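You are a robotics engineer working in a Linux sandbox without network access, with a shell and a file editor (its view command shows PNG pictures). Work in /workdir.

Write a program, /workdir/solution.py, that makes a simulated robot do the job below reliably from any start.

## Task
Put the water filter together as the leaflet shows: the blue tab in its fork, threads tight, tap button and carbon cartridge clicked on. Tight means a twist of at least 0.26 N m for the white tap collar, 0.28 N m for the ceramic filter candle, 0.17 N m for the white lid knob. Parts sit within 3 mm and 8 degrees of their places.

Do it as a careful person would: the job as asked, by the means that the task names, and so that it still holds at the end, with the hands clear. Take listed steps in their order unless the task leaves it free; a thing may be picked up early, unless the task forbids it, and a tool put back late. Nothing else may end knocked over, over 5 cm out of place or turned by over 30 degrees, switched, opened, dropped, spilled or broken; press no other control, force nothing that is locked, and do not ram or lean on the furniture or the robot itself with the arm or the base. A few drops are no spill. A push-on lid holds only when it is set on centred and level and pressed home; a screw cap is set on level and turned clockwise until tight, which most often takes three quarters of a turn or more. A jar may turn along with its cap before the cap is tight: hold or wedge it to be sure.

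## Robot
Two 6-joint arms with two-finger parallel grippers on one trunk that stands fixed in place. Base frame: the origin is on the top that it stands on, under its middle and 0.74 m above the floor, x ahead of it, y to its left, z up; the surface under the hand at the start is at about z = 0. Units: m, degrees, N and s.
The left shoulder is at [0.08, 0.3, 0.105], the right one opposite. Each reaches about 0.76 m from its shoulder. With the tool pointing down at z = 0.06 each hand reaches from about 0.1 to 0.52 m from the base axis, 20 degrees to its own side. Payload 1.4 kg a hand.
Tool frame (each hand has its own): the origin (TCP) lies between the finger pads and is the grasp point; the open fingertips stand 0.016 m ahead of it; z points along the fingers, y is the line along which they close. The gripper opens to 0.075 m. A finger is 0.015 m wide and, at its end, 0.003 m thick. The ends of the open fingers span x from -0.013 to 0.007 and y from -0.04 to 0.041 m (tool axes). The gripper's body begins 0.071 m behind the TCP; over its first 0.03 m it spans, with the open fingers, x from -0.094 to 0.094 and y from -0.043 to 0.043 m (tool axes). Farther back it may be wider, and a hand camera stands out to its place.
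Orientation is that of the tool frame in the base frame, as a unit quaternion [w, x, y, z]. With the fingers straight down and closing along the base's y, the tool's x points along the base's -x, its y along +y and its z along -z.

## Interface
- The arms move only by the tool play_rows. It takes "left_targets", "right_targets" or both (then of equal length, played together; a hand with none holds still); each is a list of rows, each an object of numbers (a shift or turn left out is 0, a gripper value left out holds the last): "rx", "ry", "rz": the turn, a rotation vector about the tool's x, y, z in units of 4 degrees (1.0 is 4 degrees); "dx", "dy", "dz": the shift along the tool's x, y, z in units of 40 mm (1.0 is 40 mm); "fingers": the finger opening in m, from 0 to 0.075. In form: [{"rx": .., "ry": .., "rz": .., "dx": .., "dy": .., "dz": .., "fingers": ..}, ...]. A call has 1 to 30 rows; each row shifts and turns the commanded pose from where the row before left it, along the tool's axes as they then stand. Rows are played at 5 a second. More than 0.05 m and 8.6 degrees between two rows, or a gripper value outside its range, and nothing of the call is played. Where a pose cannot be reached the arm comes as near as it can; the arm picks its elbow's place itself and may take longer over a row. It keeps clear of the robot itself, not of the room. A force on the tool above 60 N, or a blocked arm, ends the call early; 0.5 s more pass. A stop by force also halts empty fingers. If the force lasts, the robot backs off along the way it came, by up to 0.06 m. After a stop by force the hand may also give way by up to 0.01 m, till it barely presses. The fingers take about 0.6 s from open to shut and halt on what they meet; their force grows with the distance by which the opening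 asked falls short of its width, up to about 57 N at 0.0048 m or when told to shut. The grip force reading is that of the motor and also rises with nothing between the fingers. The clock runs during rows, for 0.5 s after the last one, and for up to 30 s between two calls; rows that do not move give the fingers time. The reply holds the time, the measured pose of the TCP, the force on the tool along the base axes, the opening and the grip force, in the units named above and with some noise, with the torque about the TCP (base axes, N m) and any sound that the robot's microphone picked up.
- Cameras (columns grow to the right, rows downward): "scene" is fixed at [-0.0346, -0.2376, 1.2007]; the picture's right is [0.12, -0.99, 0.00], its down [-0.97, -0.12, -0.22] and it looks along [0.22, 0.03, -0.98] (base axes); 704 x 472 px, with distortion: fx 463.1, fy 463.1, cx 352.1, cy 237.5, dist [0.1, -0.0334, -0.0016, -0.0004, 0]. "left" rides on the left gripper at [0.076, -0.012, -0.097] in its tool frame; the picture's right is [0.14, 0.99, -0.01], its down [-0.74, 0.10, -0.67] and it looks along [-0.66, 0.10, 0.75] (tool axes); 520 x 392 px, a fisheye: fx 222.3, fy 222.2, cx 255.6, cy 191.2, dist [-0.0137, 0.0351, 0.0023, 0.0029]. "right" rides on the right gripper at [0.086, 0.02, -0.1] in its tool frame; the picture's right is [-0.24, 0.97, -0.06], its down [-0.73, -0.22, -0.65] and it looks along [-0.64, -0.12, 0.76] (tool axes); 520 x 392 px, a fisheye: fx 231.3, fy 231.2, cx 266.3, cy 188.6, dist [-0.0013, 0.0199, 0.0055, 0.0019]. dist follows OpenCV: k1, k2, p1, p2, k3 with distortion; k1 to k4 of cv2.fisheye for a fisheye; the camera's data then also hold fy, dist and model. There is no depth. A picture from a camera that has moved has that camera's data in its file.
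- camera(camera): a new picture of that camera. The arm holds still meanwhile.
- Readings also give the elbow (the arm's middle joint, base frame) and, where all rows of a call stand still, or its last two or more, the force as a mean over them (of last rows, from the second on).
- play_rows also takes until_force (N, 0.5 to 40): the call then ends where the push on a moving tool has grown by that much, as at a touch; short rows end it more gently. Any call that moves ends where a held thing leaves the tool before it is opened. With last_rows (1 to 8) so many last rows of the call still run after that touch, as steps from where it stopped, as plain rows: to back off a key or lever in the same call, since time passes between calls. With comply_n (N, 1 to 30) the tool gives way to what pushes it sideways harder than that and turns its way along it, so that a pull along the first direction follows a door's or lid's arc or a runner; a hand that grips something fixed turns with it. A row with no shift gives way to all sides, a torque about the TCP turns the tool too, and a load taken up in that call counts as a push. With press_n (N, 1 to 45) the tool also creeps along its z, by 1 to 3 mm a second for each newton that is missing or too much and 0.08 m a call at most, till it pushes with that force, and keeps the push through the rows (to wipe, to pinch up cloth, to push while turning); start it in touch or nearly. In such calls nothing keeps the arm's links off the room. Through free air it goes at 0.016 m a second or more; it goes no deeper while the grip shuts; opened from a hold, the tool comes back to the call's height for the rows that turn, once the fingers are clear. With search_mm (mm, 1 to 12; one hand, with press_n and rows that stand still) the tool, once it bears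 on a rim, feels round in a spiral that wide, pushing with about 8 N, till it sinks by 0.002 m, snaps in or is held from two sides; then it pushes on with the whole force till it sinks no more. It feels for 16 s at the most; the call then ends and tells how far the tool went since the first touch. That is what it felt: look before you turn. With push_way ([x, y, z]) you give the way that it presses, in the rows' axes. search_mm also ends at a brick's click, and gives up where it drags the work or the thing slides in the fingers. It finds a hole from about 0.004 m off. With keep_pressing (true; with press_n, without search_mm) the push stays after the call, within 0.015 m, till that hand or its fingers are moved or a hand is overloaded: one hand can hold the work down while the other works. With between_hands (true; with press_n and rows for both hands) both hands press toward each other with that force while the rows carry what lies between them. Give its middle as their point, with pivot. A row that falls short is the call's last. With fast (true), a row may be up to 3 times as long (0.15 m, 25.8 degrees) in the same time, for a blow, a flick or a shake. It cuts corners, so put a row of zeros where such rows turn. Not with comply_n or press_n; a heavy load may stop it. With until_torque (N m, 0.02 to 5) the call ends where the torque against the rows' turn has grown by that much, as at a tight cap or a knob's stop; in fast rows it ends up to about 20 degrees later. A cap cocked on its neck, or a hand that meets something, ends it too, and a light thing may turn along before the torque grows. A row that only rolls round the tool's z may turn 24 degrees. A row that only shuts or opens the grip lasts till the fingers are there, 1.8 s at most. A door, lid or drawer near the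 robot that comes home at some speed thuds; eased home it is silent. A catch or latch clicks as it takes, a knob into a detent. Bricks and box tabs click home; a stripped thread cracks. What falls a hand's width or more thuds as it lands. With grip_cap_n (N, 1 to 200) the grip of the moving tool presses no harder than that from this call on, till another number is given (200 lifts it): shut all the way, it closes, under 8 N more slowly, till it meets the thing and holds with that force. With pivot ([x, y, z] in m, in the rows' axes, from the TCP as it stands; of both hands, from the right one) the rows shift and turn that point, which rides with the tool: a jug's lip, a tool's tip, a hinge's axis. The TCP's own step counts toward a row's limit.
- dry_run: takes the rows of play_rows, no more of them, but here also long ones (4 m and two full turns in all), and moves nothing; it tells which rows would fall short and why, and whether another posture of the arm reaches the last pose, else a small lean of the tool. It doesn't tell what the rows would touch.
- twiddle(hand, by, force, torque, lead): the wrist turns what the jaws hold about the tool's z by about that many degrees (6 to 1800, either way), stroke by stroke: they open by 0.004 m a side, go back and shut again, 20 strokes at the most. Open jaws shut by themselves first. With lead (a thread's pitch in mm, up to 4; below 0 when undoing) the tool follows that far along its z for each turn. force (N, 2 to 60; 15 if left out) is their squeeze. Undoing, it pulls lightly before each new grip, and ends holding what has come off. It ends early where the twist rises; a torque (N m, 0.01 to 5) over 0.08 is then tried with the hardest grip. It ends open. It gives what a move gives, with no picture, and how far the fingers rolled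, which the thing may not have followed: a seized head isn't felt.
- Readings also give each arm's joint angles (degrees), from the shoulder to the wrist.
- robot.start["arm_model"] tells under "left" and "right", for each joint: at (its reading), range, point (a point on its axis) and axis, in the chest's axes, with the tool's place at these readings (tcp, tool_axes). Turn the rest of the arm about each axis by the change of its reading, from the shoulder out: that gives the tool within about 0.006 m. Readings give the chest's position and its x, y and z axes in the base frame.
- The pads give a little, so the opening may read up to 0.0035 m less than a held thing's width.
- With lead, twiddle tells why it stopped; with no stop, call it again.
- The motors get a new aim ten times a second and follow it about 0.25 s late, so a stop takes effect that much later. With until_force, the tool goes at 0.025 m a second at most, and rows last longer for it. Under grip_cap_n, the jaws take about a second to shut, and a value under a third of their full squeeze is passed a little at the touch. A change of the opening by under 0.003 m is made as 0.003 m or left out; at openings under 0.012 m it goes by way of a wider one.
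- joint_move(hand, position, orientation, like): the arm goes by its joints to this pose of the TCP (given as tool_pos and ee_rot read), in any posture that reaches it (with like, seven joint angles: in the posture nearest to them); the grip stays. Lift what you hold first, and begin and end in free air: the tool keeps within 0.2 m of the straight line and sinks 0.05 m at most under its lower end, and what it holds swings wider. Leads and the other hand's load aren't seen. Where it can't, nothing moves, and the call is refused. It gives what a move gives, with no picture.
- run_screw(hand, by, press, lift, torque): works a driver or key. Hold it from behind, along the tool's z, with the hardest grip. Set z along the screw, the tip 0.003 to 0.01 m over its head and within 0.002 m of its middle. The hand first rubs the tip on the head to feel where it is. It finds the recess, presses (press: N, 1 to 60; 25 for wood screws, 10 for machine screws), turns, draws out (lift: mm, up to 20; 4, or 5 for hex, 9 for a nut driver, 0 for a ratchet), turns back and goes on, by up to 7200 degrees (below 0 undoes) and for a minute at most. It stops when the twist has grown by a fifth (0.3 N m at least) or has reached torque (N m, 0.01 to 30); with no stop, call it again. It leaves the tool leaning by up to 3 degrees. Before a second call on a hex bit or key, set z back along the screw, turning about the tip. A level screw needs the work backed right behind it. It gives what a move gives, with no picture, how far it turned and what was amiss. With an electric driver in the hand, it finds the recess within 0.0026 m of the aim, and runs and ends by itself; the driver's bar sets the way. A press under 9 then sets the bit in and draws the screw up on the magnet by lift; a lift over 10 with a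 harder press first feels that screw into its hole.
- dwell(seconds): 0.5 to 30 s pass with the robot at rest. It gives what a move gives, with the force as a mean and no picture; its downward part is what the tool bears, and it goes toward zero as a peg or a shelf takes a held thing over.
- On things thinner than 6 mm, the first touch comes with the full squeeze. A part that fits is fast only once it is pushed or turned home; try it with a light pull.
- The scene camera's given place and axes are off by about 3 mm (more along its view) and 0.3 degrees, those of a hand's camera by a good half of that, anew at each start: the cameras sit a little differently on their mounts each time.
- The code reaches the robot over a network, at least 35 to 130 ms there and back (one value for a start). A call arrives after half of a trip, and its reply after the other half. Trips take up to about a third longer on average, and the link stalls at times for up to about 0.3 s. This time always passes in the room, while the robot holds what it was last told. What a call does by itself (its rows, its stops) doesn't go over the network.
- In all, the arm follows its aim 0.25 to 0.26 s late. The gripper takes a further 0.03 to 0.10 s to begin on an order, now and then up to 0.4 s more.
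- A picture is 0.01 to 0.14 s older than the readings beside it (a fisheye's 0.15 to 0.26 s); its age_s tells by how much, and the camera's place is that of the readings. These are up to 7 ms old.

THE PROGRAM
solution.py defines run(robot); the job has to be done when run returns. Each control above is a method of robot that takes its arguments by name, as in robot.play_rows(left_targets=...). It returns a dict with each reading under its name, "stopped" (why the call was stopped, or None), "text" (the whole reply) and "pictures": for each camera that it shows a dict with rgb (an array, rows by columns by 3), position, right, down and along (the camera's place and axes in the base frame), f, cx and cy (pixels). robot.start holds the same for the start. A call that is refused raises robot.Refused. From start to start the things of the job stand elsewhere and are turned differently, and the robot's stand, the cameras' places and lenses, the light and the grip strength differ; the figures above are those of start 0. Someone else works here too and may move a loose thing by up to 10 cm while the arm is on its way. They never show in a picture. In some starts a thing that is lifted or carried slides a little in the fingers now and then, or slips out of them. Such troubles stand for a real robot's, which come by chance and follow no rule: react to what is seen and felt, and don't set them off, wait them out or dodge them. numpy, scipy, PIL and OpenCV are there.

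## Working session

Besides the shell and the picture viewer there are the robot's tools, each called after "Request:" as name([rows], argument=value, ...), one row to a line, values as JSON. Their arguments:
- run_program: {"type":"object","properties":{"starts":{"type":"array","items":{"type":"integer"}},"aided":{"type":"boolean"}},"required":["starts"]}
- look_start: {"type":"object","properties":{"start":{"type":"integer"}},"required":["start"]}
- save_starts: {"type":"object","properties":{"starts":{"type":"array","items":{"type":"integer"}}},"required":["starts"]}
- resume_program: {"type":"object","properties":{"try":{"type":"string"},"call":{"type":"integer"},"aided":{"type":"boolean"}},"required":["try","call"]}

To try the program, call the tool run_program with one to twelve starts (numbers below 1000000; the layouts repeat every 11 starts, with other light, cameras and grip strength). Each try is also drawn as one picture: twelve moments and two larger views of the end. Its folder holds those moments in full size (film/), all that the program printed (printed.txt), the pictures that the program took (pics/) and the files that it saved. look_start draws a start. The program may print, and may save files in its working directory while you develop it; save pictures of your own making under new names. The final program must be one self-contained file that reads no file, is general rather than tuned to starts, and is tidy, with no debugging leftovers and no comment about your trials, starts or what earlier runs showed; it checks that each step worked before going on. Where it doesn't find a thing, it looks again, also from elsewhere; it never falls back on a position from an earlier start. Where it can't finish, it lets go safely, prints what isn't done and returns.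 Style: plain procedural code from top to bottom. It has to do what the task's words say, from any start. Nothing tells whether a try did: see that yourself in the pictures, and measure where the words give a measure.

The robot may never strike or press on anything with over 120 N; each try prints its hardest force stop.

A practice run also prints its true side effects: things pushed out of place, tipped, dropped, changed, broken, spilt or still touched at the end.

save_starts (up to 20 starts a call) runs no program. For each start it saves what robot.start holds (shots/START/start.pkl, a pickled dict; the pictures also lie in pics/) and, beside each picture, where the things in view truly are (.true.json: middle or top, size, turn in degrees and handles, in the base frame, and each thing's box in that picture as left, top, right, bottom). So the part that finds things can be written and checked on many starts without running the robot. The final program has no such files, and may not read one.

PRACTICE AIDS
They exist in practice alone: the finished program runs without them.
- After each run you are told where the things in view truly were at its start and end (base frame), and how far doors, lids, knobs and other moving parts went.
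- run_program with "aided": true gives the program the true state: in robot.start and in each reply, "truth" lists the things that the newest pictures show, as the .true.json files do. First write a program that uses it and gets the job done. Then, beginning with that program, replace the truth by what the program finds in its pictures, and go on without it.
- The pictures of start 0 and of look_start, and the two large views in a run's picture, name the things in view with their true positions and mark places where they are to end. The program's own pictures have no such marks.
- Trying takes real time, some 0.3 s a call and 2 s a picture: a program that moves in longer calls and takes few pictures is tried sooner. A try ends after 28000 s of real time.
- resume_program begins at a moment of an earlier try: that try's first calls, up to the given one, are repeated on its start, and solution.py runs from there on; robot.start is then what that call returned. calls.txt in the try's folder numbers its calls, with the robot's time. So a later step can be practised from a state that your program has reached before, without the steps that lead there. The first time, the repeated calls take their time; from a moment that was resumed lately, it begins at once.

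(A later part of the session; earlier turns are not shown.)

```bash
cd /workdir; ls; ls src exp dev; wc -l src/*.py exp/common.py dev/*; cat src/a_geom.py src/b_bodies.py src/c_vision.py
```

```text
__pycache__
dev
exp
old
pics
runs
shots
solution.py
src
start0
dev:
ba.py
base.py
bundle.py
cam.py
hooks.py
kin.py
lib.py
mk.sh
mv.py
par.py
proj.py
shapes0.py
sheet.py

exp:
common.py
e1.py
e10.py
e11.py
e12.py
e2.py
e3.py
e4.py
e5.py
e6.py
e7.py
e8.py
e9.py

src:
a_geom.py
b_bodies.py
c_vision.py
d_shapes.py
e_arm.py
f_motion.py
g_look.py
i_plan.py
j_hands.py
   81 src/a_geom.py
  102 src/b_bodies.py
  158 src/c_vision.py
   70 src/d_shapes.py
  110 src/e_arm.py
  168 src/f_motion.py
  101 src/g_look.py
   89 src/i_plan.py
   50 src/j_hands.py
   41 exp/common.py
   62 dev/ba.py
    7 dev/base.py
   29 dev/bundle.py
   22 dev/cam.py
   69 dev/hooks.py
   44 dev/kin.py
   14 dev/lib.py
    2 dev/mk.sh
   34 dev/mv.py
   34 dev/par.py
   12 dev/proj.py
   29 dev/shapes0.py
   11 dev/sheet.py
 1339 total
"""Puts the water filter together in the leaflet's order. Lengths are in mm, angles in degrees."""
from types import SimpleNamespace

import cv2
import numpy as np
from numpy.linalg import inv
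from scipy import ndimage
from scipy.spatial import ConvexHull
from scipy.spatial.transform import Rotation

UP = np.array([0.0, 0.0, 1.0])
cell = SimpleNamespace()  # the robot, its arms, the things on the table and what is known of them


class Trouble(Exception):
    """A step did not work out."""


# ---------------------------------------------------------------- poses
# A pose is a 4 x 4 matrix. A thing's pose also holds its size against the shapes given below.

def shift(x=0.0, y=0.0, z=0.0):
    pose = np.eye(4)
    pose[:3, 3] = x, y, z
    return pose


def spin(axis, degrees):
    """The turn about the axis "x", "y" or "z"; a stack of them for an array of angles."""
    i, j = {"x": (1, 2), "y": (2, 0), "z": (0, 1)}[axis]
    pose = np.tile(np.eye(4), np.shape(degrees) + (1, 1))
    pose[..., i, i] = pose[..., j, j] = np.cos(np.radians(degrees))
    pose[..., j, i] = np.sin(np.radians(degrees))
    pose[..., i, j] = -pose[..., j, i]
    return pose


def nudge(offset):
    """The pose with this shift (first three values) and rotation vector (last three)."""
    pose = shift(*offset[:3])
    pose[:3, :3] = cv2.Rodrigues(np.radians(np.array(offset[3:6], float)))[0]
    return pose


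def offset_of(pose):
    return np.r_[pose[:3, 3], Rotation.from_matrix(pose[:3, :3]).as_rotvec(degrees=True)]


def grow(factor):
    return np.diag([factor, factor, factor, 1.0])


def size_of(pose):
    return norm(pose[:3, 0])


def apply(pose, points):
    return np.asarray(points, float) @ np.swapaxes(pose[..., :3, :3], -1, -2) + (
        pose[:3, 3] if pose.ndim == 2 else pose[..., None, :3, 3])


def norm(vectors):
    return np.linalg.norm(vectors, axis=-1)


def wrap(degrees):
    return (degrees + 180.0) % 360.0 - 180.0


def bearing(vector):
    return np.degrees(np.arctan2(vector[..., 1], vector[..., 0]))


def lean(pose):
    return np.degrees(np.arccos(np.clip(pose[2, 2] / size_of(pose), -1, 1)))


def slopes_of(function, values):
    """The derivatives of the function by each of the values, along the last axis."""
    here = function(values)
    return np.stack([function(values + 1e-3 * step) - here for step in np.eye(len(values))], -1) * 1e3


# ---------------------------------------------------------------- shapes: lists of bodies

FAR = 60.0  # distances to a shape are known up to this


def lathe(profile, x=0.0, y=0.0, clear=False):
    """A body of revolution. profile: corners (radius, height, weight of that edge), clockwise from the top."""
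    corners = np.array(profile, float)
    (radius, top), bottom = corners[:, :2].max(0), corners[:, 1].min()
    grid = np.zeros((int((top - bottom + 2 * FAR) * 5) + 2, int((radius + FAR) * 5) + 2), np.uint8)
    cv2.fillPoly(grid, [np.round((corners[:, :2] + (0, FAR - bottom)) * 5).astype(np.int32)], 1)
    outside, within = (cv2.distanceTransform(mask, cv2.DIST_L2, 5) for mask in (1 - grid, grid))
    return {"corners": corners, "grid": (outside - np.maximum(within - 1, 0)) / 5, "pose": shift(x, y), "clear": clear,
            "low": np.array([-radius, -radius, bottom]), "high": np.array([radius, radius, top])}


def post(x, y, radius, top, bottom=0.0):
    return lathe([(0, top, 0), (radius, top, 1), (radius, bottom, 1), (0, bottom, 0)], x, y)


def hull(corners, weight=1.0):
    """A convex body with these corners; its sharp edges count with this weight."""
    corners = np.array(corners, float)
    body = ConvexHull(corners)
    lines = [corners[np.delete(face, k)] for i, face in enumerate(body.simplices)
             for k, j in enumerate(body.neighbors[i])
             if j > i and weight and body.equations[i, :3] @ body.equations[j, :3] < 0.9]
    return {"planes": np.unique(body.equations.round(5), axis=0), "lines": lines, "weight": weight,
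            "pose": np.eye(4), "clear": False, "low": corners.min(0), "high": corners.max(0)}


def box(xs, ys, zs, weight=1.0):
    return hull([(x, y, z) for x in xs for y in ys for z in zs], weight)


def placed(shape, pose):
    return [dict(body, pose=pose @ body["pose"]) for body in shape]


def distances(shape, points, most=FAR):
    """How far each point lies outside the shape, up to most."""
    flat = points.reshape(-1, 3)
    nearest = np.full(len(flat), most)
    for body in shape:
        size = size_of(body["pose"])
        middle = apply(body["pose"], (body["low"] + body["high"]) / 2)
        near = np.flatnonzero(np.abs(flat[:, 1] - middle[1]) < size * norm(body["high"] - body["low"]) / 2 + most)
        local = apply(inv(body["pose"]), flat[near])
        within = np.all((local > body["low"] - most) & (local < body["high"] + most), -1)
        near, local = near[within], local[within]
        if "planes" in body:
            found = (local @ body["planes"][:, :3].T + body["planes"][:, 3]).max(1)
        else:
            column = np.minimum(np.hypot(local[:, 0], local[:, 1]), body["high"][0] + FAR) * 5 + 0.5
            found = body["grid"][((local[:, 2] - body["low"][2] + FAR) * 5 + 0.5).astype(int), column.astype(int)]
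        nearest[near] = np.minimum(nearest[near], found * size)
    return nearest.reshape(points.shape[:-1])


def body_outline(body, eye, spacing):
    """Pieces of a body's edges and flanks as seen from eye: each its points, directions and weight."""
    lines = [(a, b, body["weight"]) for a, b in body.get("lines", [])]
    corners = body.get("corners", np.zeros((0, 3)))
    facing = np.arctan2(eye[1], eye[0])
    for (r, z, weight), (r2, z2, _) in zip(corners, np.roll(corners, -1, 0)):
        if r > 0 and weight > 0:
            count = int(np.clip(2 * np.pi * r / spacing, 10, 120))
            a = facing + np.arange(count) * 2 * np.pi / count
            yield (np.stack([r * np.cos(a), r * np.sin(a), z + 0 * a], 1),
                   np.stack([-np.sin(a), np.cos(a), 0 * a], 1), weight)
        if z - z2 > 0.5 and max(r, r2) > 0:
            cosine = (r + (r2 - r) * (eye[2] - z) / (z2 - z)) / max(np.hypot(*eye[:2]), 1e-6)
            for a in (facing + np.arccos(cosine) * side for side in (1, -1) if abs(cosine) < 1):
                out = np.array([np.cos(a), np.sin(a), 0.0])
                lines.append((r * out + z * UP, r2 * out + z2 * UP, 1.0))
    for a, b, weight in lines:
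        count = int(norm(b - a) / spacing + 0.3)
        yield (a + (np.arange(count)[:, None] + 0.5) / max(count, 1) * (b - a),
               np.tile((b - a) / norm(b - a), (count, 1)), weight)


def outline(shape, eye, pitch):
    """Points on the shape's edges and flanks, pitch apart as seen from eye, with directions and weights."""
    points, ways, weights = [], [], []
    for body in shape:
        local = apply(inv(body["pose"]), eye)
        for piece, way, weight in body_outline(body, local, pitch * norm(local - (body["low"] + body["high"]) / 2)):
            points.append(apply(body["pose"], piece))
            ways.append(way @ body["pose"][:3, :3].T)
            weights.append(np.full(len(piece), float(weight)))
    return np.concatenate(points), np.concatenate(ways), np.concatenate(weights)


def hidden(screen, points, eye, length=330):
    """Which points the screen, a shape, hides from eye."""
    length = min(norm(points - eye).max(initial=0) - 25, length)
    steps = np.r_[0.7, 1.3, np.arange(2.0, 30.0, 1.4), np.arange(30.0, length, 3.0)]
    rays = (eye - points) / norm(eye - points)[:, None]
    along = points[:, None] + rays[:, None] * steps[:, None]
    return (distances([body for body in screen if not body["clear"]], along, 0.0) < -0.15).any(1)


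# ---------------------------------------------------------------- pictures and edge fitting

def to_pixels(view, points):
    """Pixels of points that are given in the camera's axes."""
    k = view.dist
    x, y, z = points[..., 0], points[..., 1], points[..., 2]
    if view.model == "fisheye":
        r = np.hypot(x, y) + 1e-12
        a = np.minimum(np.arctan2(r, z), 1.5)
        gain = a * (1 + a ** 2 * (k[0] + a ** 2 * (k[1] + a ** 2 * (k[2] + a ** 2 * k[3])))) / r
        u, v = x * gain, y * gain
    else:
        x, y = x / z, y / z
        r2 = np.minimum(x * x + y * y, 2.0)
        gain = 1 + r2 * (k[0] + r2 * (k[1] + r2 * k[4]))
        u = x * gain + 2 * k[2] * x * y + k[3] * (r2 + 2 * x * x)
        v = y * gain + k[2] * (r2 + 2 * y * y) + 2 * k[3] * x * y
    return np.stack([view.f * u + view.cx, view.fy * v + view.cy], -1)


def sample(image, pixels):
    flat = pixels.reshape(-1, pixels.shape[-2], 2).astype(np.float32)
    return cv2.remap(image, flat, None, cv2.INTER_LINEAR).reshape(pixels.shape[:-1] + image.shape[2:])


def camera_pose(picture):
    pose = shift(*np.array(picture["position"]) * 1000)
    axes = np.array([picture["right"], picture["down"], picture["along"]]).T
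    pose[:3, :3] = Rotation.from_matrix(axes).as_matrix()
    return pose


def prepare(picture):
    """A view: the picture with its camera's pose, its valid area and its edge directions."""
    view = SimpleNamespace(**{key: picture[key] for key in ("f", "fy", "cx", "cy", "dist", "model")})
    view.pose = camera_pose(picture)
    rgb = picture["rgb"].astype(np.float32)
    view.valid = np.ones(rgb.shape[:2], np.uint8)
    if view.model == "fisheye":
        v, u = np.indices(view.valid.shape)
        radius = np.hypot(u - view.cx, v - view.cy)
        lit = cv2.blur(rgb.max(2), (3, 3)) > 25
        view.valid = (radius < np.percentile(radius[lit], 99.9) - 5).astype(np.uint8)
    view.valid[:3] = view.valid[-3:] = view.valid[:, :3] = view.valid[:, -3:] = 0
    view.rgb = rgb / np.percentile(rgb[view.valid > 0], 85, axis=0).astype(np.float32)
    grey = view.rgb.mean(2, keepdims=True)
    view.image = np.concatenate([grey, view.rgb - grey], 2)
    smooth = cv2.GaussianBlur(view.image, (0, 0), 1.0)
    gx, gy = (cv2.Sobel(smooth, -1, *order, scale=0.125) for order in ((1, 0), (0, 1)))
    power = (gx * gx + gy * gy).sum(2)
    view.noise = max(float(np.sqrt(np.percentile(power[view.valid > 0], 35))), 0.002)
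    field = np.stack([(gx * gx - gy * gy).sum(2), 2 * (gx * gy).sum(2)], -1)
    view.field = (field * (view.valid / (power + (3 * view.noise) ** 2))[..., None]).astype(np.float32)
    return view


def visible_edges(view, shape, pose, screen):
    """The shape's edges that are hidden neither by itself nor by the screen."""
    points, ways, weights = outline(shape, apply(inv(pose), view.pose[:3, 3]), 3.5 / view.f)
    seen = ~hidden(placed(shape, pose) + screen, apply(pose, points), view.pose[:3, 3])
    return points[seen], ways[seen], weights[seen]


def project(view, pose, points, ways):
    """Pixels of these edge points and the edges' normals there."""
    frame = inv(view.pose) @ pose
    pixels = to_pixels(view, apply(frame, points))
    along = to_pixels(view, apply(frame, points + ways * 0.1)) - pixels
    along /= norm(along)[:, None] + 1e-12
    return pixels, np.stack([-along[:, 1], along[:, 0]], 1)


def edge_scores(field, pixels, normals, weights):
    """How well edges at these pixels (last axis but one) agree with the picture: 0 by chance, 1 at best."""
    doubled = np.stack([normals[:, 0] ** 2 - normals[:, 1] ** 2, 2 * normals[:, 0] * normals[:, 1]], 1)
    found = sample(field, pixels).reshape(pixels.shape[:-2] + (-1,))
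    return found @ (doubled * weights[:, None]).ravel() / (weights.sum() + 1e-9)


def edge_offsets(view, pixels, normals, reach):
    """For each point, how far along its normal the picture's edge lies, and how clear that edge is."""
    across = np.arange(-reach - 1.5, reach + 1.51, 0.25)
    along = np.stack([normals[:, 1], -normals[:, 0]], 1)
    strip = sum(sample(view.image, (pixels + along * t)[:, None] + normals[:, None] * across[:, None])
                for t in (-1.5, -0.5, 0.5, 1.5)) / 4
    slope = norm(ndimage.gaussian_filter1d(strip, 2.4, axis=1, order=1, mode="nearest")) * 4
    clear = slope ** 2 / (slope ** 2 + (4 * view.noise) ** 2)
    peak = (slope >= np.roll(slope, 1, 1)) & (slope > np.roll(slope, -1, 1)) & (np.abs(across) <= reach)
    merit = peak * np.sqrt(slope) * clear * np.exp(-0.5 * (across / (0.6 * reach)) ** 2)
    rows, best = np.arange(len(pixels)), np.clip(merit.argmax(1), 1, len(across) - 2)
    low, mid, high = slope[rows, best - 1], slope[rows, best], slope[rows, best + 1]
    offsets = across[best] + 0.125 * np.clip((high - low) / (2 * mid - low - high + 1e-12), -1, 1)
    return offsets, clear[rows, best] * peak[rows, best] * (sample(view.valid, pixels[None])[0] > 0)


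def pixel_slopes(view, pose, spread, values, points):
    frame = inv(view.pose) @ pose
    return slopes_of(lambda v: to_pixels(view, apply(frame @ nudge(spread @ v), points)), values)


def refine(view, edges, pose, spread, values, reaches):
    """Draws the edges onto the picture's edges, starting from these values."""
    points, ways, weights = edges
    for reach in reaches:
        pixels, normals = project(view, pose @ nudge(spread @ values), points, ways)
        offsets, clear = edge_offsets(view, pixels, normals, reach)
        slopes = np.einsum("ni,nik->nk", normals, pixel_slopes(view, pose, spread, values, points))
        step = np.zeros(len(values))
        for width in (1.0, 0.5, 0.3, 0.3):
            trust = clear * weights / (1 + ((offsets - slopes @ step) / (width * reach)) ** 2) ** 2
            trust *= 3 / (1 + trust.sum() / 60)
            information = slopes.T @ (slopes * trust[:, None]) + np.eye(len(values))
            step = np.linalg.solve(information, slopes.T @ (trust * offsets) - values)
        values = values + step
    found = pose @ nudge(spread @ values)
    pixels, normals = project(view, found, points, ways)
    weights = weights * (sample(view.valid, pixels[None])[0] > 0)
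    score = float(edge_scores(view.field, pixels[None], normals, weights)[0])
    return SimpleNamespace(pose=found, values=values, doubt=inv(information), score=score)


def match(view, edges, pose, spread):
    """The best fit of the edges near pose. spread turns values of 0 +- 1 into offsets in the pose's axes."""
    points, ways, weights = edges
    count = spread.shape[1]
    pixels, normals = project(view, pose, points, ways)
    some = np.flatnonzero(sample(view.valid, pixels[None])[0] > 0) if len(points) else []
    if len(some) < 12:
        return SimpleNamespace(pose=pose, values=np.zeros(count), doubt=np.eye(count), score=0.0)
    some = some[::len(some) // 200 + 1]
    rng = np.random.default_rng(0)
    slopes = pixel_slopes(view, pose, spread, np.zeros(count), points[some]).reshape(-1, count)
    metric = np.linalg.cholesky(slopes.T @ slopes / len(some) + 1e-6 * np.eye(count))
    guesses = rng.normal(size=(int(np.clip(25 * (metric ** 2).sum(), 300, 8000)), count)) * 1.3
    for blur, keep in ((2.5, 60), (2.0, 40), (1.2, 25), (0.5, 5)):
        moved = pixels[some] + (guesses @ slopes.T).reshape(len(guesses), -1, 2)
        field = cv2.GaussianBlur(view.field, (0, 0), blur)
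        merit = edge_scores(field, moved, normals[some], weights[some]) - 0.003 * (guesses ** 2).sum(1)
        guesses, best = guesses[np.argsort(-merit)], []
        while len(guesses) and len(best) < keep:
            best.append(guesses[0])
            guesses = guesses[norm((guesses - guesses[0]) @ metric) > max(blur, 1.5)]
        scatter = np.linalg.cholesky(inv(2 * np.eye(count) + metric @ metric.T * (1.2 / blur) ** 2))
        guesses = np.concatenate([best, np.repeat(best, 40, 0) + rng.normal(size=(len(best) * 40, count)) @ scatter.T])
    fits = [refine(view, edges, pose, spread, values, (4, 3, 2.5, 2, 1.5)) for values in best]
    return max(fits, key=lambda found: found.score - 0.004 * found.values @ found.values)


def fit(view, shape, pose, spread, screen):
    """Fits the shape to the view; once more with fresh edges if it lay far from pose."""
    spread = np.diag(spread) if np.ndim(spread) == 1 else spread
    found = match(view, visible_edges(view, shape, pose, screen), pose, spread)
    edges = visible_edges(view, shape, found.pose, screen)
    if found.score > 0.1 and len(edges[0]) > 12:
        found = refine(view, edges, pose, spread, found.values, (3, 2, 1.5, 1.5))
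    return found
```

```bash
cd /workdir; cat src/d_shapes.py src/e_arm.py
```

```text
# ---------------------------------------------------------------- the parts and the gripper

TAP_Y = -124.4
STUDS = [(45.2 * np.cos(a), 45.2 * np.sin(a)) for a in np.radians([60, 180, 300])]
TAP = [lathe([(5.3, 88.7, 1), (10.4, 88.7, 1), (10.4, 71.5, 0.5), (14.7, 71.5, 1), (14.7, 38, 1), (4.5, 38, 0),
              (4.5, 22, 0.5), (0, 22, 0), (0, 50, 0), (5.3, 50, 0)], 0, TAP_Y)]
SHAPES = {
    "base": [lathe([(0, 44.9, 0), (28.2, 44.9, 0.5), (28.2, 51.3, 1), (32, 51.3, 0.5), (32, 44.9, 1), (84.1, 44.9, 1),
                    (88.2, 0, 1), (0, 0, 0)]),
             lathe([(81.5, 120.3, 0), (83.8, 120.3, 1), (83.8, 44.9, 0), (81.5, 44.9, 0)], clear=True),
             box((-9, 9), (-111, -83), (44, 62), 0), box((83.4, 103.2), (-16.5, 16.5), (102.5, 116.9)),
             box((89.6, 103.2), (12, 16.5), (116.9, 127.5)), box((89.6, 103.2), (-16.5, -12), (116.9, 127.5))] + TAP,
    "spindle": [lathe([(0, 60.2, 0), (3.6, 60.2, 1), (4.8, 58.6, 0.5), (4.8, 38, 0.5), (9.3, 38, 1), (9.3, 35.5, 0.5),
                       (4.8, 35.5, 0), (4.8, 1, 1), (0, 0, 0)])],
    "seal": [lathe([(10.8, 4.6, 1), (14.9, 4.6, 1), (14.9, 0, 1), (10.8, 0, 1)])],
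    "collar": [lathe([(5.2, 20.3, 1), (15.8, 20.3, 1), (15.8, 0, 1), (10.8, 0, 0), (10.8, 16, 0), (5.2, 16, 0)])],
    "button": [lathe([(0, 18, 0), (7, 17, 0), (13.4, 14.6, 1), (13.4, 0, 1), (0, 0, 0)])],
    "mineral": [lathe([(0, 39.3, 0), (11, 39.3, 0), (12.4, 38, 1), (12.4, 30.6, 0.5), (27.3, 30.6, 1), (27.3, 26.2, 1),
                       (27.3, 4.9, 1), (27.3, 0, 1), (0, 0, 0)])],
    "carbon": [lathe([(0, 29.6, 0), (24.5, 29.6, 0), (26.8, 28.4, 1), (26.8, 4.9, 1), (27.2, 0, 1), (0, 0, 0)])],
    "deck": [lathe([(0, 44.1, 0), (8.4, 44.1, 1), (8.4, 18.4, 1), (79.9, 18.4, 1), (79.9, 12.3, 0.5), (87, 12.3, 1),
                    (87, 7.4, 1), (80, 7.4, 0), (80, 0, 0), (0, 0, 0)]),
             box((86, 111.2), (-10.8, 10.8), (9.5, 12))] + [post(x, y, 5, 37.7, 18.4) for x, y in STUDS],
    "washer": [lathe([(5.9, 4.5, 1), (16.8, 4.5, 1), (16.8, 0, 1), (5.9, 0, 1)])],
    "candle": [lathe([(0, 92.8, 0), (11.8, 92.8, 1), (11.8, 78.3, 1), (14, 78.3, 0), (18.7, 72.5, 0), (18.7, 15.7, 1),
                      (18.7, 0, 1), (5.3, 0, 1), (5.3, 14, 0), (0, 14, 0)])],
    "sleeve": [lathe([(20.2, 69, 1), (22.9, 69, 1), (22.9, 62.3, 1), (22.9, 6, 1), (22.9, 0, 1), (20.2, 0, 0)])],
    "tank": [lathe([(81.3, 116.4, 0), (83.4, 116.4, 1), (83.4, 0, 1), (81.3, 0, 0)], clear=True)],
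    "lid": [lathe([(0, 46.5, 0), (2, 46.5, 1), (3, 45.5, 0), (3, 35.1, 1), (11.5, 35.1, 1), (11.5, 20.4, 1),
                   (86.8, 11.9, 1), (86.8, 6.9, 1), (80, 6.9, 0), (80, 0, 0), (0, 0, 0)])],
    "knob": [lathe([(0, 28.5, 0), (10, 27.3, 0), (17.3, 24.8, 1), (17.3, 17.6, 0.5), (11.7, 17.6, 0), (11.7, 0, 1),
                    (0, 0, 0)])],
}
FINGER_RIDGE = np.array([(-45.5, 1.7, -31.2), (-4.9, -0.5, 13.2), (6.5, 0.0, 15.4), (7.0, 2.2, 14.8),
                         (7.0, 7.15, -12.4), (7.0, 21.2, -46.0)])


def gripper_shape(opening):
    tip = [(-7, 0.3, 16.5), (8, 0.3, 16.5), (-7, 3, 16.5), (8, 3, 16.5),
           (-31, 0.3, -12), (8, 0.3, -12), (-31, 8.5, -12), (8, 8.5, -12)]
    root = tip[4:] + [(-58, 0.5, -38), (-95, 1, -50), (-95, 25, -50), (8, 25, -50),
                      (-95, 1, -72), (8, 1, -72), (-95, 25, -72), (8, 25, -72)]
    fingers = [hull([(x, side * (y + opening / 2), z) for x, y, z in corners], 0)
               for side in (1, -1) for corners in (tip, root)]
    return fingers + [box((-96, 13), (-52, 52), (-97, -62), 0), box((-76, -12), (-33, 33), (-200, -97), 0)]


def gripper_balls(opening, camera):
    """Balls (x, y, z, radius) that outline the hand."""
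    balls = []
    for z in (15, 10, 4, -3, -11, -20, -29, -39, -50, -62):
        back, thick = np.interp(z, (-50, -39, 0, 15), (-94, -53, -18, -5)), np.interp(z, (-50, -12, 15), (25, 7, 3))
        for x in np.linspace(back, 7, int((7 - back) / (6 - z / 7)) + 2):
            balls += [(x, side * (opening / 2 + y), z, 0) for side in (1, -1) for y in (0, thick)[x not in (back, 7):]]
    balls += [(x, y, -80, 19) for x in (-79, -54, -29, -4) for y in (-35, -12, 12, 35)]
    balls += [(-44, 0, z, 33) for z in (-115, -140, -165)]
    return np.array(balls + [(x, camera[1], -105, 10) for x in (15, 35, 55)] + [(*camera + (7, 0, -8), 24)])


def finger_edges(opening):
    points, ways = [], []
    for side in (1, -1):
        ridge = (FINGER_RIDGE + (0, opening / 2, 0)) * (1, side, 1)
        for a, b in zip(ridge, ridge[1:]):
            count = int(norm(b - a) / 3 + 0.6)
            points += [a + (b - a) * (k + 0.5) / count for k in range(count)]
            ways += [(b - a) / norm(b - a)] * count
    return np.array(points), np.array(ways), np.ones(len(points))


# ---------------------------------------------------------------- the arms and their errors
# The readings come from the motors, so the hands truly stand off them. A Kalman filter learns that
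# from every fit of a thing. Its state, cell.errors, holds a block for each arm and one for the thing in view.

DOWN = np.diag([-1.0, 1.0, -1.0, 1.0])
WRIST = shift(-44, 0, -166.3)
LOW = np.array([-148.0, -88, 2, -88, 2, -118])
HIGH = np.array([173.0, 118, 175, 88, 178, 118])
PLAY_DOUBT = [0.6, 0.6, 0.6, 0.2, 0.2, 0.2]
ARM_DOUBT = ([1, 1.5, 1.5, 2.5, 2, 2]  # joint zeros
             + [0.5, 0.5, 0.7]  # sag of the three pitch joints
             + [12, 12, 8, 0.7, 1.5, 0.3]  # the arm's foot
             + [1.5, 1.5, 1.5, 0.4, 0.4, 0.4]  # the tool on the wrist
             + PLAY_DOUBT)  # play, anew in each picture
THING = slice(2 * len(ARM_DOUBT), 2 * len(ARM_DOUBT) + 3)  # x, y and turn of the thing in view
LOOKS, TABLE, SIZE = range(THING.stop, THING.stop + 3)  # its apparent size, the table's height, all things' size


def links(arm, joints):
    """The poses of the upper arm, the forearm, the wrist and the tool."""
    q = np.moveaxis(joints, -1, 0)
    upper = arm.foot @ spin("z", -arm.side * q[0]) @ shift(20, 0, 105) @ spin("y", q[1])
    fore = upper @ shift(z=264) @ spin("y", q[2] - 90)
    wrist = fore @ shift(245, 0, 60) @ spin("y", q[3] - 90)
    hand = wrist @ shift(z=-74) @ spin("x", arm.side * (q[4] - 90)) @ spin("z", arm.side * q[5])
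    return upper, fore, wrist, hand @ DOWN @ inv(WRIST)


def joints_of(arm, tool):
    """The joint angles that give this tool pose, or each of a stack; nan where it is too far."""
    wrist = inv(arm.foot) @ tool @ WRIST @ DOWN
    heading = bearing(wrist[..., :3, 3])
    wrist = spin("z", -heading) @ wrist
    swing = np.degrees(np.arcsin(np.clip(-wrist[..., 1, 2], -1, 1)))
    pitch = np.arctan2(wrist[..., 0, 2], wrist[..., 2, 2])
    roll = bearing((spin("x", -swing) @ spin("y", -np.degrees(pitch)) @ wrist)[..., :3, 0])
    out, up = wrist[..., 0, 3] - 20 + 74 * np.sin(pitch), wrist[..., 2, 3] - 105 + 74 * np.cos(pitch)
    fore = np.hypot(245, 60)
    cosine = (out ** 2 + up ** 2 - 264 ** 2 - fore ** 2) / (2 * 264 * fore)
    bend = np.arccos(np.where(np.abs(cosine) < 1, cosine, np.nan))
    shoulder = np.degrees(np.arctan2(out, up) - np.arctan2(fore * np.sin(bend), 264 + fore * np.cos(bend)))
    elbow = np.degrees(bend + np.arctan2(60, 245))
    return np.stack([-arm.side * heading, shoulder, elbow, np.degrees(pitch) + 180 - shoulder - elbow,
                     90 + arm.side * swing, arm.side * roll], -1)


def joint_margin(joints):
    return np.nan_to_num(np.minimum(joints - LOW, HIGH - joints).min(-1), nan=-99.0)


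def joint_errors(errors, joints):
    sag = np.zeros(joints.shape)
    sag[..., 1:4] = errors[6:9] * np.sin(np.radians(np.cumsum(joints[..., 1:4], -1)))
    return errors[:6] + sag


def true_tool(arm, joints=None, errors=None):
    """Where the tool truly is at these joint readings (the present ones if none are given)."""
    joints = arm.joints if joints is None else joints
    errors = (cell.errors if errors is None else errors)[arm.block]
    tool = links(arm, joints + joint_errors(errors, joints))[3]
    return arm.foot @ nudge(errors[9:15]) @ inv(arm.foot) @ tool @ nudge(errors[15:21] + errors[21:27])


def joints_for(arm, tool):
    """The joint readings at which the tool truly has this pose."""
    errors = cell.errors[arm.block]
    joints = joints_of(arm, arm.foot @ inv(arm.foot @ nudge(errors[9:15])) @ tool
                       @ inv(nudge(errors[15:21] + errors[21:27])))
    return joints - joint_errors(errors, joints - joint_errors(errors, joints))


def forget(part, doubts):
    """Starts this part of the filter's state anew, at zero."""
    cell.errors[part] = cell.doubt[part, :] = cell.doubt[:, part] = 0
    cell.doubt[part, part] = np.diag(np.square(doubts))


def note(reply):
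    """Takes over the readings of a reply."""
    cell.reply = reply
    for arm in cell.arms:
        arm.read = shift(*np.array(reply[arm.name + "_tool_pos"]) * 1000)
        arm.read[:3, :3] = Rotation.from_quat(np.roll(reply[arm.name + "_ee_rot"], -1)).as_matrix()
        arm.joints = joints_of(arm, arm.read)
        arm.opening = reply[arm.name + "_opening"] * 1000
        arm.force = np.array(reply.get(arm.name + "_mean force", reply[arm.name + "_contact_force"]))
        arm.torque = np.array(reply[arm.name + "_wrist_torque"])


def set_up(robot):
    """The arms, their cameras' true places on the hands, and the filter."""
    count = len(ARM_DOUBT)
    cell.robot, cell.things, cell.watched = robot, [], None
    cell.arms = [SimpleNamespace(name=name, side=side, foot=shift(60, 300 * side), load=None,
                                 block=slice(i * count, (i + 1) * count))
                 for i, (name, side) in enumerate((("left", 1), ("right", -1)))]
    cell.errors = np.zeros(SIZE + 1)
    cell.doubt = np.diag(np.square(ARM_DOUBT * 2 + [0, 0, 0, 0, 5, 2.0]))
    note(robot.start)
    for arm in cell.arms:
        view = prepare(robot.start["pictures"][arm.name])
        fingers = match(view, finger_edges(arm.opening), arm.read, np.eye(6, 3) * 1.5)
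        arm.bracket = inv(arm.read) @ view.pose
        arm.mount = inv(fingers.pose) @ view.pose if fingers.score > 0.5 else arm.bracket
        slopes = slopes_of(lambda errors: true_tool(arm, errors=errors)[:3, 3], cell.errors)
        gain = cell.doubt @ slopes.T @ inv(slopes @ cell.doubt @ slopes.T + 4.0 ** 2 * np.eye(3))
        cell.doubt -= gain @ slopes @ cell.doubt
```

```bash
cd /workdir; cat src/f_motion.py src/g_look.py
```

```text
# ---------------------------------------------------------------- keeping clear and moving

ROOM = 22.0  # more clearance than this counts no further
UPPER_ARM, FOREARM = [box((-35, 35), (-40, 40), (-30, 300), 0)], [box((-35, 275), (-40, 40), (-30, 100), 0)]
WRIST_LINK = [box((-40, 35), (-35, 35), (-110, 0), 0)]
ARM_BALLS = [np.array([(x, 0, 60, 33) for x in (90, 130, 170, 210, 245)]), np.array([(0, 0, -40, 33)])]
STAND = [post(0, 0, 54, 50, -10), box((-24, 24), (-24, 24), (0, 700))] + [
    body for y in (300, -300)
    for body in (post(64, y, 61, 112, -10), post(60, y, 46, 160), box((22, 102), (y - 106, y + 106), (-10, 57)))]


def arm_shape(arm):
    tool = true_tool(arm)
    parts = [placed(shape, pose) for shape, pose in zip((UPPER_ARM, FOREARM, WRIST_LINK), links(arm, arm.joints))]
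    camera = box(*(arm.mount[:3, 3, None] + ((-65, 25), (-18, 18), (-25, 12))), 0)
    return sum(parts, placed(gripper_shape(arm.opening) + [camera], tool))


def other(arm):
    return cell.arms[arm.side > 0]


def obstacles(*without):
    """Everything on the table as one shape."""
    standing = [thing for thing in cell.things if not any(thing is it for it in without)
                and not any(thing is arm.load for arm in cell.arms)]
    return sum((placed(thing.shape, thing.pose) for thing in standing), STAND + cell.clutter)


def clearance(arm, joints, opening, around, carried=None):
    """For each set of joint angles, how near the arm and the points it carries come to the shape around."""
    tools = true_tool(arm, joints)
    groups = [(tools, gripper_balls(opening, arm.mount[:3, 3])), *zip(links(arm, joints)[1:3], ARM_BALLS)]
    if carried is not None:
        groups.append((tools, np.c_[carried, np.zeros(len(carried))]))
    points = np.concatenate([apply(poses, balls[:, :3]) for poses, balls in groups], 1)
    radii = np.concatenate([balls[:, 3] for _, balls in groups])
    over_table = points[..., 2] - cell.errors[TABLE] + 10 * (radii == 0)
    return np.minimum((np.minimum(distances(around, points), over_table) - radii).min(1), ROOM)


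def skin(shape):
    """Points that outline a shape for keeping it clear of others."""
    spacing = max(8.0, shape[0]["high"][0] / 4)
    points = np.concatenate([outline(shape, np.array(eye), spacing / 1e4)[0] for eye in ((1e4, 0, 0), (0, 1e4, 0))])
    return points[np.unique(np.round(points / spacing * 1.5), axis=0, return_index=True)[1]]


def play(arm, rows, **options):
    """Plays the rows. Tells whether a force or torque ended them early."""
    for first in range(0, len(rows), 30):
        note(cell.robot.play_rows(**{arm.name + "_targets": rows[first:first + 30]}, **options))
        if "out of reach" in cell.reply["text"]:
            raise Trouble(f"the {arm.name} arm does not reach there")
        if cell.reply["stopped"]:
            return True
    return False


def rows_through(arm, joints, brisk=False):
    """Rows from the tool's reading through the poses of these joint readings; brisk ones skip some."""
    if joint_margin(joints).min() < -1:
        raise Trouble(f"the {arm.name} arm does not reach there")

    def length(a, b):
        step = offset_of(inv(a) @ b)
        return max(norm(step[:3]) / 47, norm(step[3:]) / 8.3)

    poses, here, rows = links(arm, joints)[3], arm.read, []
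    for i, pose in enumerate(poses):
        if brisk and i + 1 < len(poses) and length(here, poses[i + 1]) < 1:
            continue
        step, count = offset_of(inv(here) @ pose), int(length(here, pose)) + 1
        for k in range(count):
            part = offset_of(inv(nudge(step * k / count)) @ nudge(step * (k + 1) / count))
            rows.append(dict(zip(("dx", "dy", "dz", "rx", "ry", "rz"), (part / (40, 40, 40, 4, 4, 4)).tolist())))
        here = pose
    return rows


def line(start, goal, stride):
    """Poses on the straight way to goal, at most stride apart."""
    step = offset_of(inv(start) @ goal)
    count = int(max(norm(step[:3]) / stride, norm(step[3:]) / min(stride / 2, 6))) + 1
    return np.array([start @ nudge(step * k / count) for k in range(1, count + 1)])


def move(arm, goal, stride=15.0, rest=1, **options):
    """Moves the tool straight to goal, then rests for so many rows."""
    rows = rows_through(arm, joints_for(arm, line(true_tool(arm), goal, stride)))
    return play(arm, rows + [{"dx": 0.0}] * rest, **options)


def settle(arm, goal, within=0.5):
    """Moves to goal and corrects what the soft joints fell short by."""
    for _ in range(3):
        error = offset_of(inv(true_tool(arm)) @ goal)
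        if norm(error[:3]) < within and norm(error[3:]) < 1:
            return
        move(arm, goal)


def rise(arm, height, stride=15.0):
    """Straight up by this height, or as far as the arm gets."""
    joints = joints_for(arm, line(true_tool(arm), shift(z=height) @ true_tool(arm), stride))
    joints = joints[np.cumprod(joint_margin(joints) > 0.5) > 0]
    if len(joints):
        play(arm, rows_through(arm, joints))


def set_fingers(arm, opening, rows=4, **options):
    play(arm, [{"fingers": float(np.clip(opening, 0, 75)) / 1000}] * rows, **options)


def way_to(arm, goal):
    """Joint readings along a free way to the goal's, by way of up to two points above its ends."""
    around = obstacles() + arm_shape(other(arm))
    carried = apply(arm.load.hold, skin(arm.load.shape)) if arm.load else None
    ends = np.array([arm.joints, goal])
    end_points, end_gaps = true_tool(arm, ends)[:, :3, 3], clearance(arm, ends, arm.opening, around, carried)

    def leg(a, b, stride=4):
        return np.linspace(a, b, int(np.abs(b - a) @ (1, 1, 0.7, 0.5, 0.4, 0.3) / stride) + 2)[1:]

    def spare(a, b):
        joints = leg(a, b)
        away = norm(true_tool(arm, joints)[:, None, :3, 3] - end_points)
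        wanted = np.minimum((end_gaps - 2 + 0.15 * away).min(1), ROOM - 2)
        return (clearance(arm, joints, arm.opening, around, carried) - wanted).min()

    rng, near = np.random.default_rng(0), [[end] for end in ends]
    tried = {}
    for scatter in (0, 0.4, 0.7, 1.0, 1.3, 1.3):
        for end, points in zip(ends, near):
            raised = end + scatter * rng.normal((0, -22, -8, 0, 0, 0), (8, 14, 18, 18, 8, 20), (6, 6))
            points += [q for q in np.clip(raised, LOW + 3, HIGH - 3) if scatter and spare(end, q) > 0]
        pairs = [(i, j) for i in range(len(near[0])) for j in range(len(near[1])) if (i, j) not in tried]
        pairs.sort(key=lambda p: norm(np.diff([ends[0], near[0][p[0]], near[1][p[1]], ends[1]], axis=0)).sum())
        for i, j in pairs[:14]:
            tried[i, j] = spare(near[0][i], near[1][j])
            if tried[i, j] > 0:
                corners = [ends[0], near[0][i], near[1][j], ends[1]]
                return np.concatenate([leg(a, b, 1) for a, b in zip(corners, corners[1:])])
    raise Trouble(f"no free way for the {arm.name} arm")


def travel(arm, goal, opening=None):
    """Takes the tool through free air to the goal pose; an empty hand takes on this opening there."""
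    joints = joints_for(arm, goal)
    if joint_margin(joints) < 0:
        raise Trouble(f"the {arm.name} arm does not reach there")
    rest = {"dx": 0.0} if opening is None else {"fingers": min(opening, 75) / 1000}
    if play(arm, rows_through(arm, way_to(arm, joints), brisk=True) + [rest] * 2):
        raise Trouble(f"the {arm.name} arm was stopped on its way")


def tool_at(point, heading, tilt):
    """The tool pose at a point, with level jaws; the fingers lean from straight down toward the heading."""
    return shift(*point) @ spin("z", heading) @ spin("y", -tilt) @ DOWN


def park(arm):
    """Takes the arm high and to its own side."""
    goal = arm.foot @ spin("z", 55 * arm.side) @ tool_at((290, 0, 260), 0, 40)
    if norm(true_tool(arm)[:3, 3] - goal[:3, 3]) > 30:
        travel(arm, goal)


# ---------------------------------------------------------------- looking with a hand's camera

def snap(arm):
    """A view from the hand's camera, placed where the filter expects it."""
    view = prepare(cell.robot.camera(camera=arm.name)["pictures"][arm.name])
    view.arm, view.joints = arm, joints_of(arm, view.pose @ inv(arm.bracket))
    forget(slice(arm.block.stop - 6, arm.block.stop), PLAY_DOUBT)
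    view.pose = true_tool(arm, view.joints) @ arm.mount
    return view


def screen_for(view, thing):
    """What may hide the thing from the view: the hands, their loads and the other things."""
    arm, tool = view.arm, view.pose @ inv(view.arm.mount)
    screen = placed(gripper_shape(arm.opening), tool) + arm_shape(other(arm))
    for it in cell.things:
        holders = [hand for hand in cell.arms if hand.load is it]
        pose = (tool if holders[0] is arm else true_tool(holders[0])) @ it.hold if holders else it.pose
        if it is not thing and norm(pose[:3, 3] - tool[:3, 3]) < 400:
            screen += placed(it.shape, pose)
    return screen


def watch(thing, doubt):
    """Makes the thing the one in view, its place known only to within doubt."""
    cell.watched = thing
    forget(THING, [doubt, doubt, doubt * (3 if thing.lying else 0.6)])


def locate(view, thing, least=0.3):
    """Fits a thing that rests on the table, and lets the filter learn from it. Gives the fit, or None."""
    if cell.watched is not thing:
        watch(thing, 8)
    forget(slice(LOOKS, LOOKS + 1), [20 / thing.shape[0]["high"][0]])
    arm, before, pose = view.arm, cell.errors.copy(), thing.pose

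    def standing(errors):
        change = errors - before
        x, y, turn = change[THING]
        return (shift(*(pose[:3, 3] + (x, y, change[TABLE]))) @ spin("z", turn) @ shift(*-pose[:3, 3]) @ pose
                @ grow(1 + change[SIZE] / 100))

    def seen(camera, where):
        return grow(1 / size_of(where)) @ inv(camera) @ where

    def expected(errors):
        return seen(true_tool(arm, view.joints, errors) @ arm.mount, standing(errors) @ grow(1 + errors[LOOKS] / 100))

    back = inv(expected(before))
    slopes = slopes_of(lambda errors: offset_of(back @ expected(errors)), before)
    spread = np.linalg.cholesky(slopes @ cell.doubt @ slopes.T)
    found = fit(view, thing.shape, pose, spread, screen_for(view, thing))
    if found.score < least or norm(found.values) > 5.5:
        return None
    gain = cell.doubt @ slopes.T @ inv(spread.T)
    measured = offset_of(back @ seen(view.pose, found.pose))
    for _ in range(3):
        cell.errors = cell.errors + gain @ np.linalg.solve(spread, measured - offset_of(back @ expected(cell.errors)))
    cell.doubt = cell.doubt - gain @ (np.eye(6) - found.doubt) @ gain.T
    view.pose = true_tool(arm, view.joints) @ arm.mount
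    change = cell.errors - before
    for it in cell.things:
        it.pose = shift(z=change[TABLE]) @ it.pose @ grow(1 + change[SIZE] / 100)
        it.hold = it.hold @ grow(1 + change[SIZE] / 100)
    thing.pose = standing(cell.errors)
    return found


def check_hold(view, doubt=1.0, least=0.3):
    """Fits the hand's load and notes how it sits in the fingers. Gives the fit, or None."""
    arm, thing = view.arm, view.arm.load
    tool = view.pose @ inv(arm.mount)
    axes, grip = thing.hold[:3, :3].T / size_of(thing.hold), apply(inv(thing.hold), (0, 0, 6))
    turns = axes * (1.0, 2.5 * doubt, 1.0)
    spread = np.block([[axes * (1.5 * doubt, 0.7, 1.5 * doubt), np.cross(grip, np.radians(turns.T)).T],
                       [np.zeros((3, 3)), turns]])
    found = fit(view, thing.shape, tool @ thing.hold, spread, screen_for(view, thing))
    if found.score < least:
        return None
    thing.hold = inv(tool) @ found.pose
    return found


def new_thing(kind, pose, lying=False):
    thing = SimpleNamespace(number=len(cell.things), kind=kind, shape=SHAPES[kind], pose=pose, lying=lying, hold=np.eye(4))
    cell.things.append(thing)
    return thing


def calibrate(arm, base):
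    """Looks at the base from several sides, so that the filter knows the arm's errors there."""
    for swing, tilt, back, side in ((0, 35, 50, 0), (30, 20, 70, 50), (-35, 45, 40, -50), (0, 50, 130, 0), (0, 25, 20, 0)):
        heading = bearing(base.pose[:3, 3] - arm.foot[:3, 3]) + swing * arm.side
        point = apply(shift(*base.pose[:3, 3]) @ spin("z", heading), (-back, side * arm.side, 185))
        goals = [tool_at(point, heading, tilt + more) for more in (0, 10, 20, 30)]
        goals = [goal for goal in goals if joint_margin(joints_for(arm, goal)) > 4]
        if goals:
            travel(arm, goals[0])
            locate(snap(arm), base)
```

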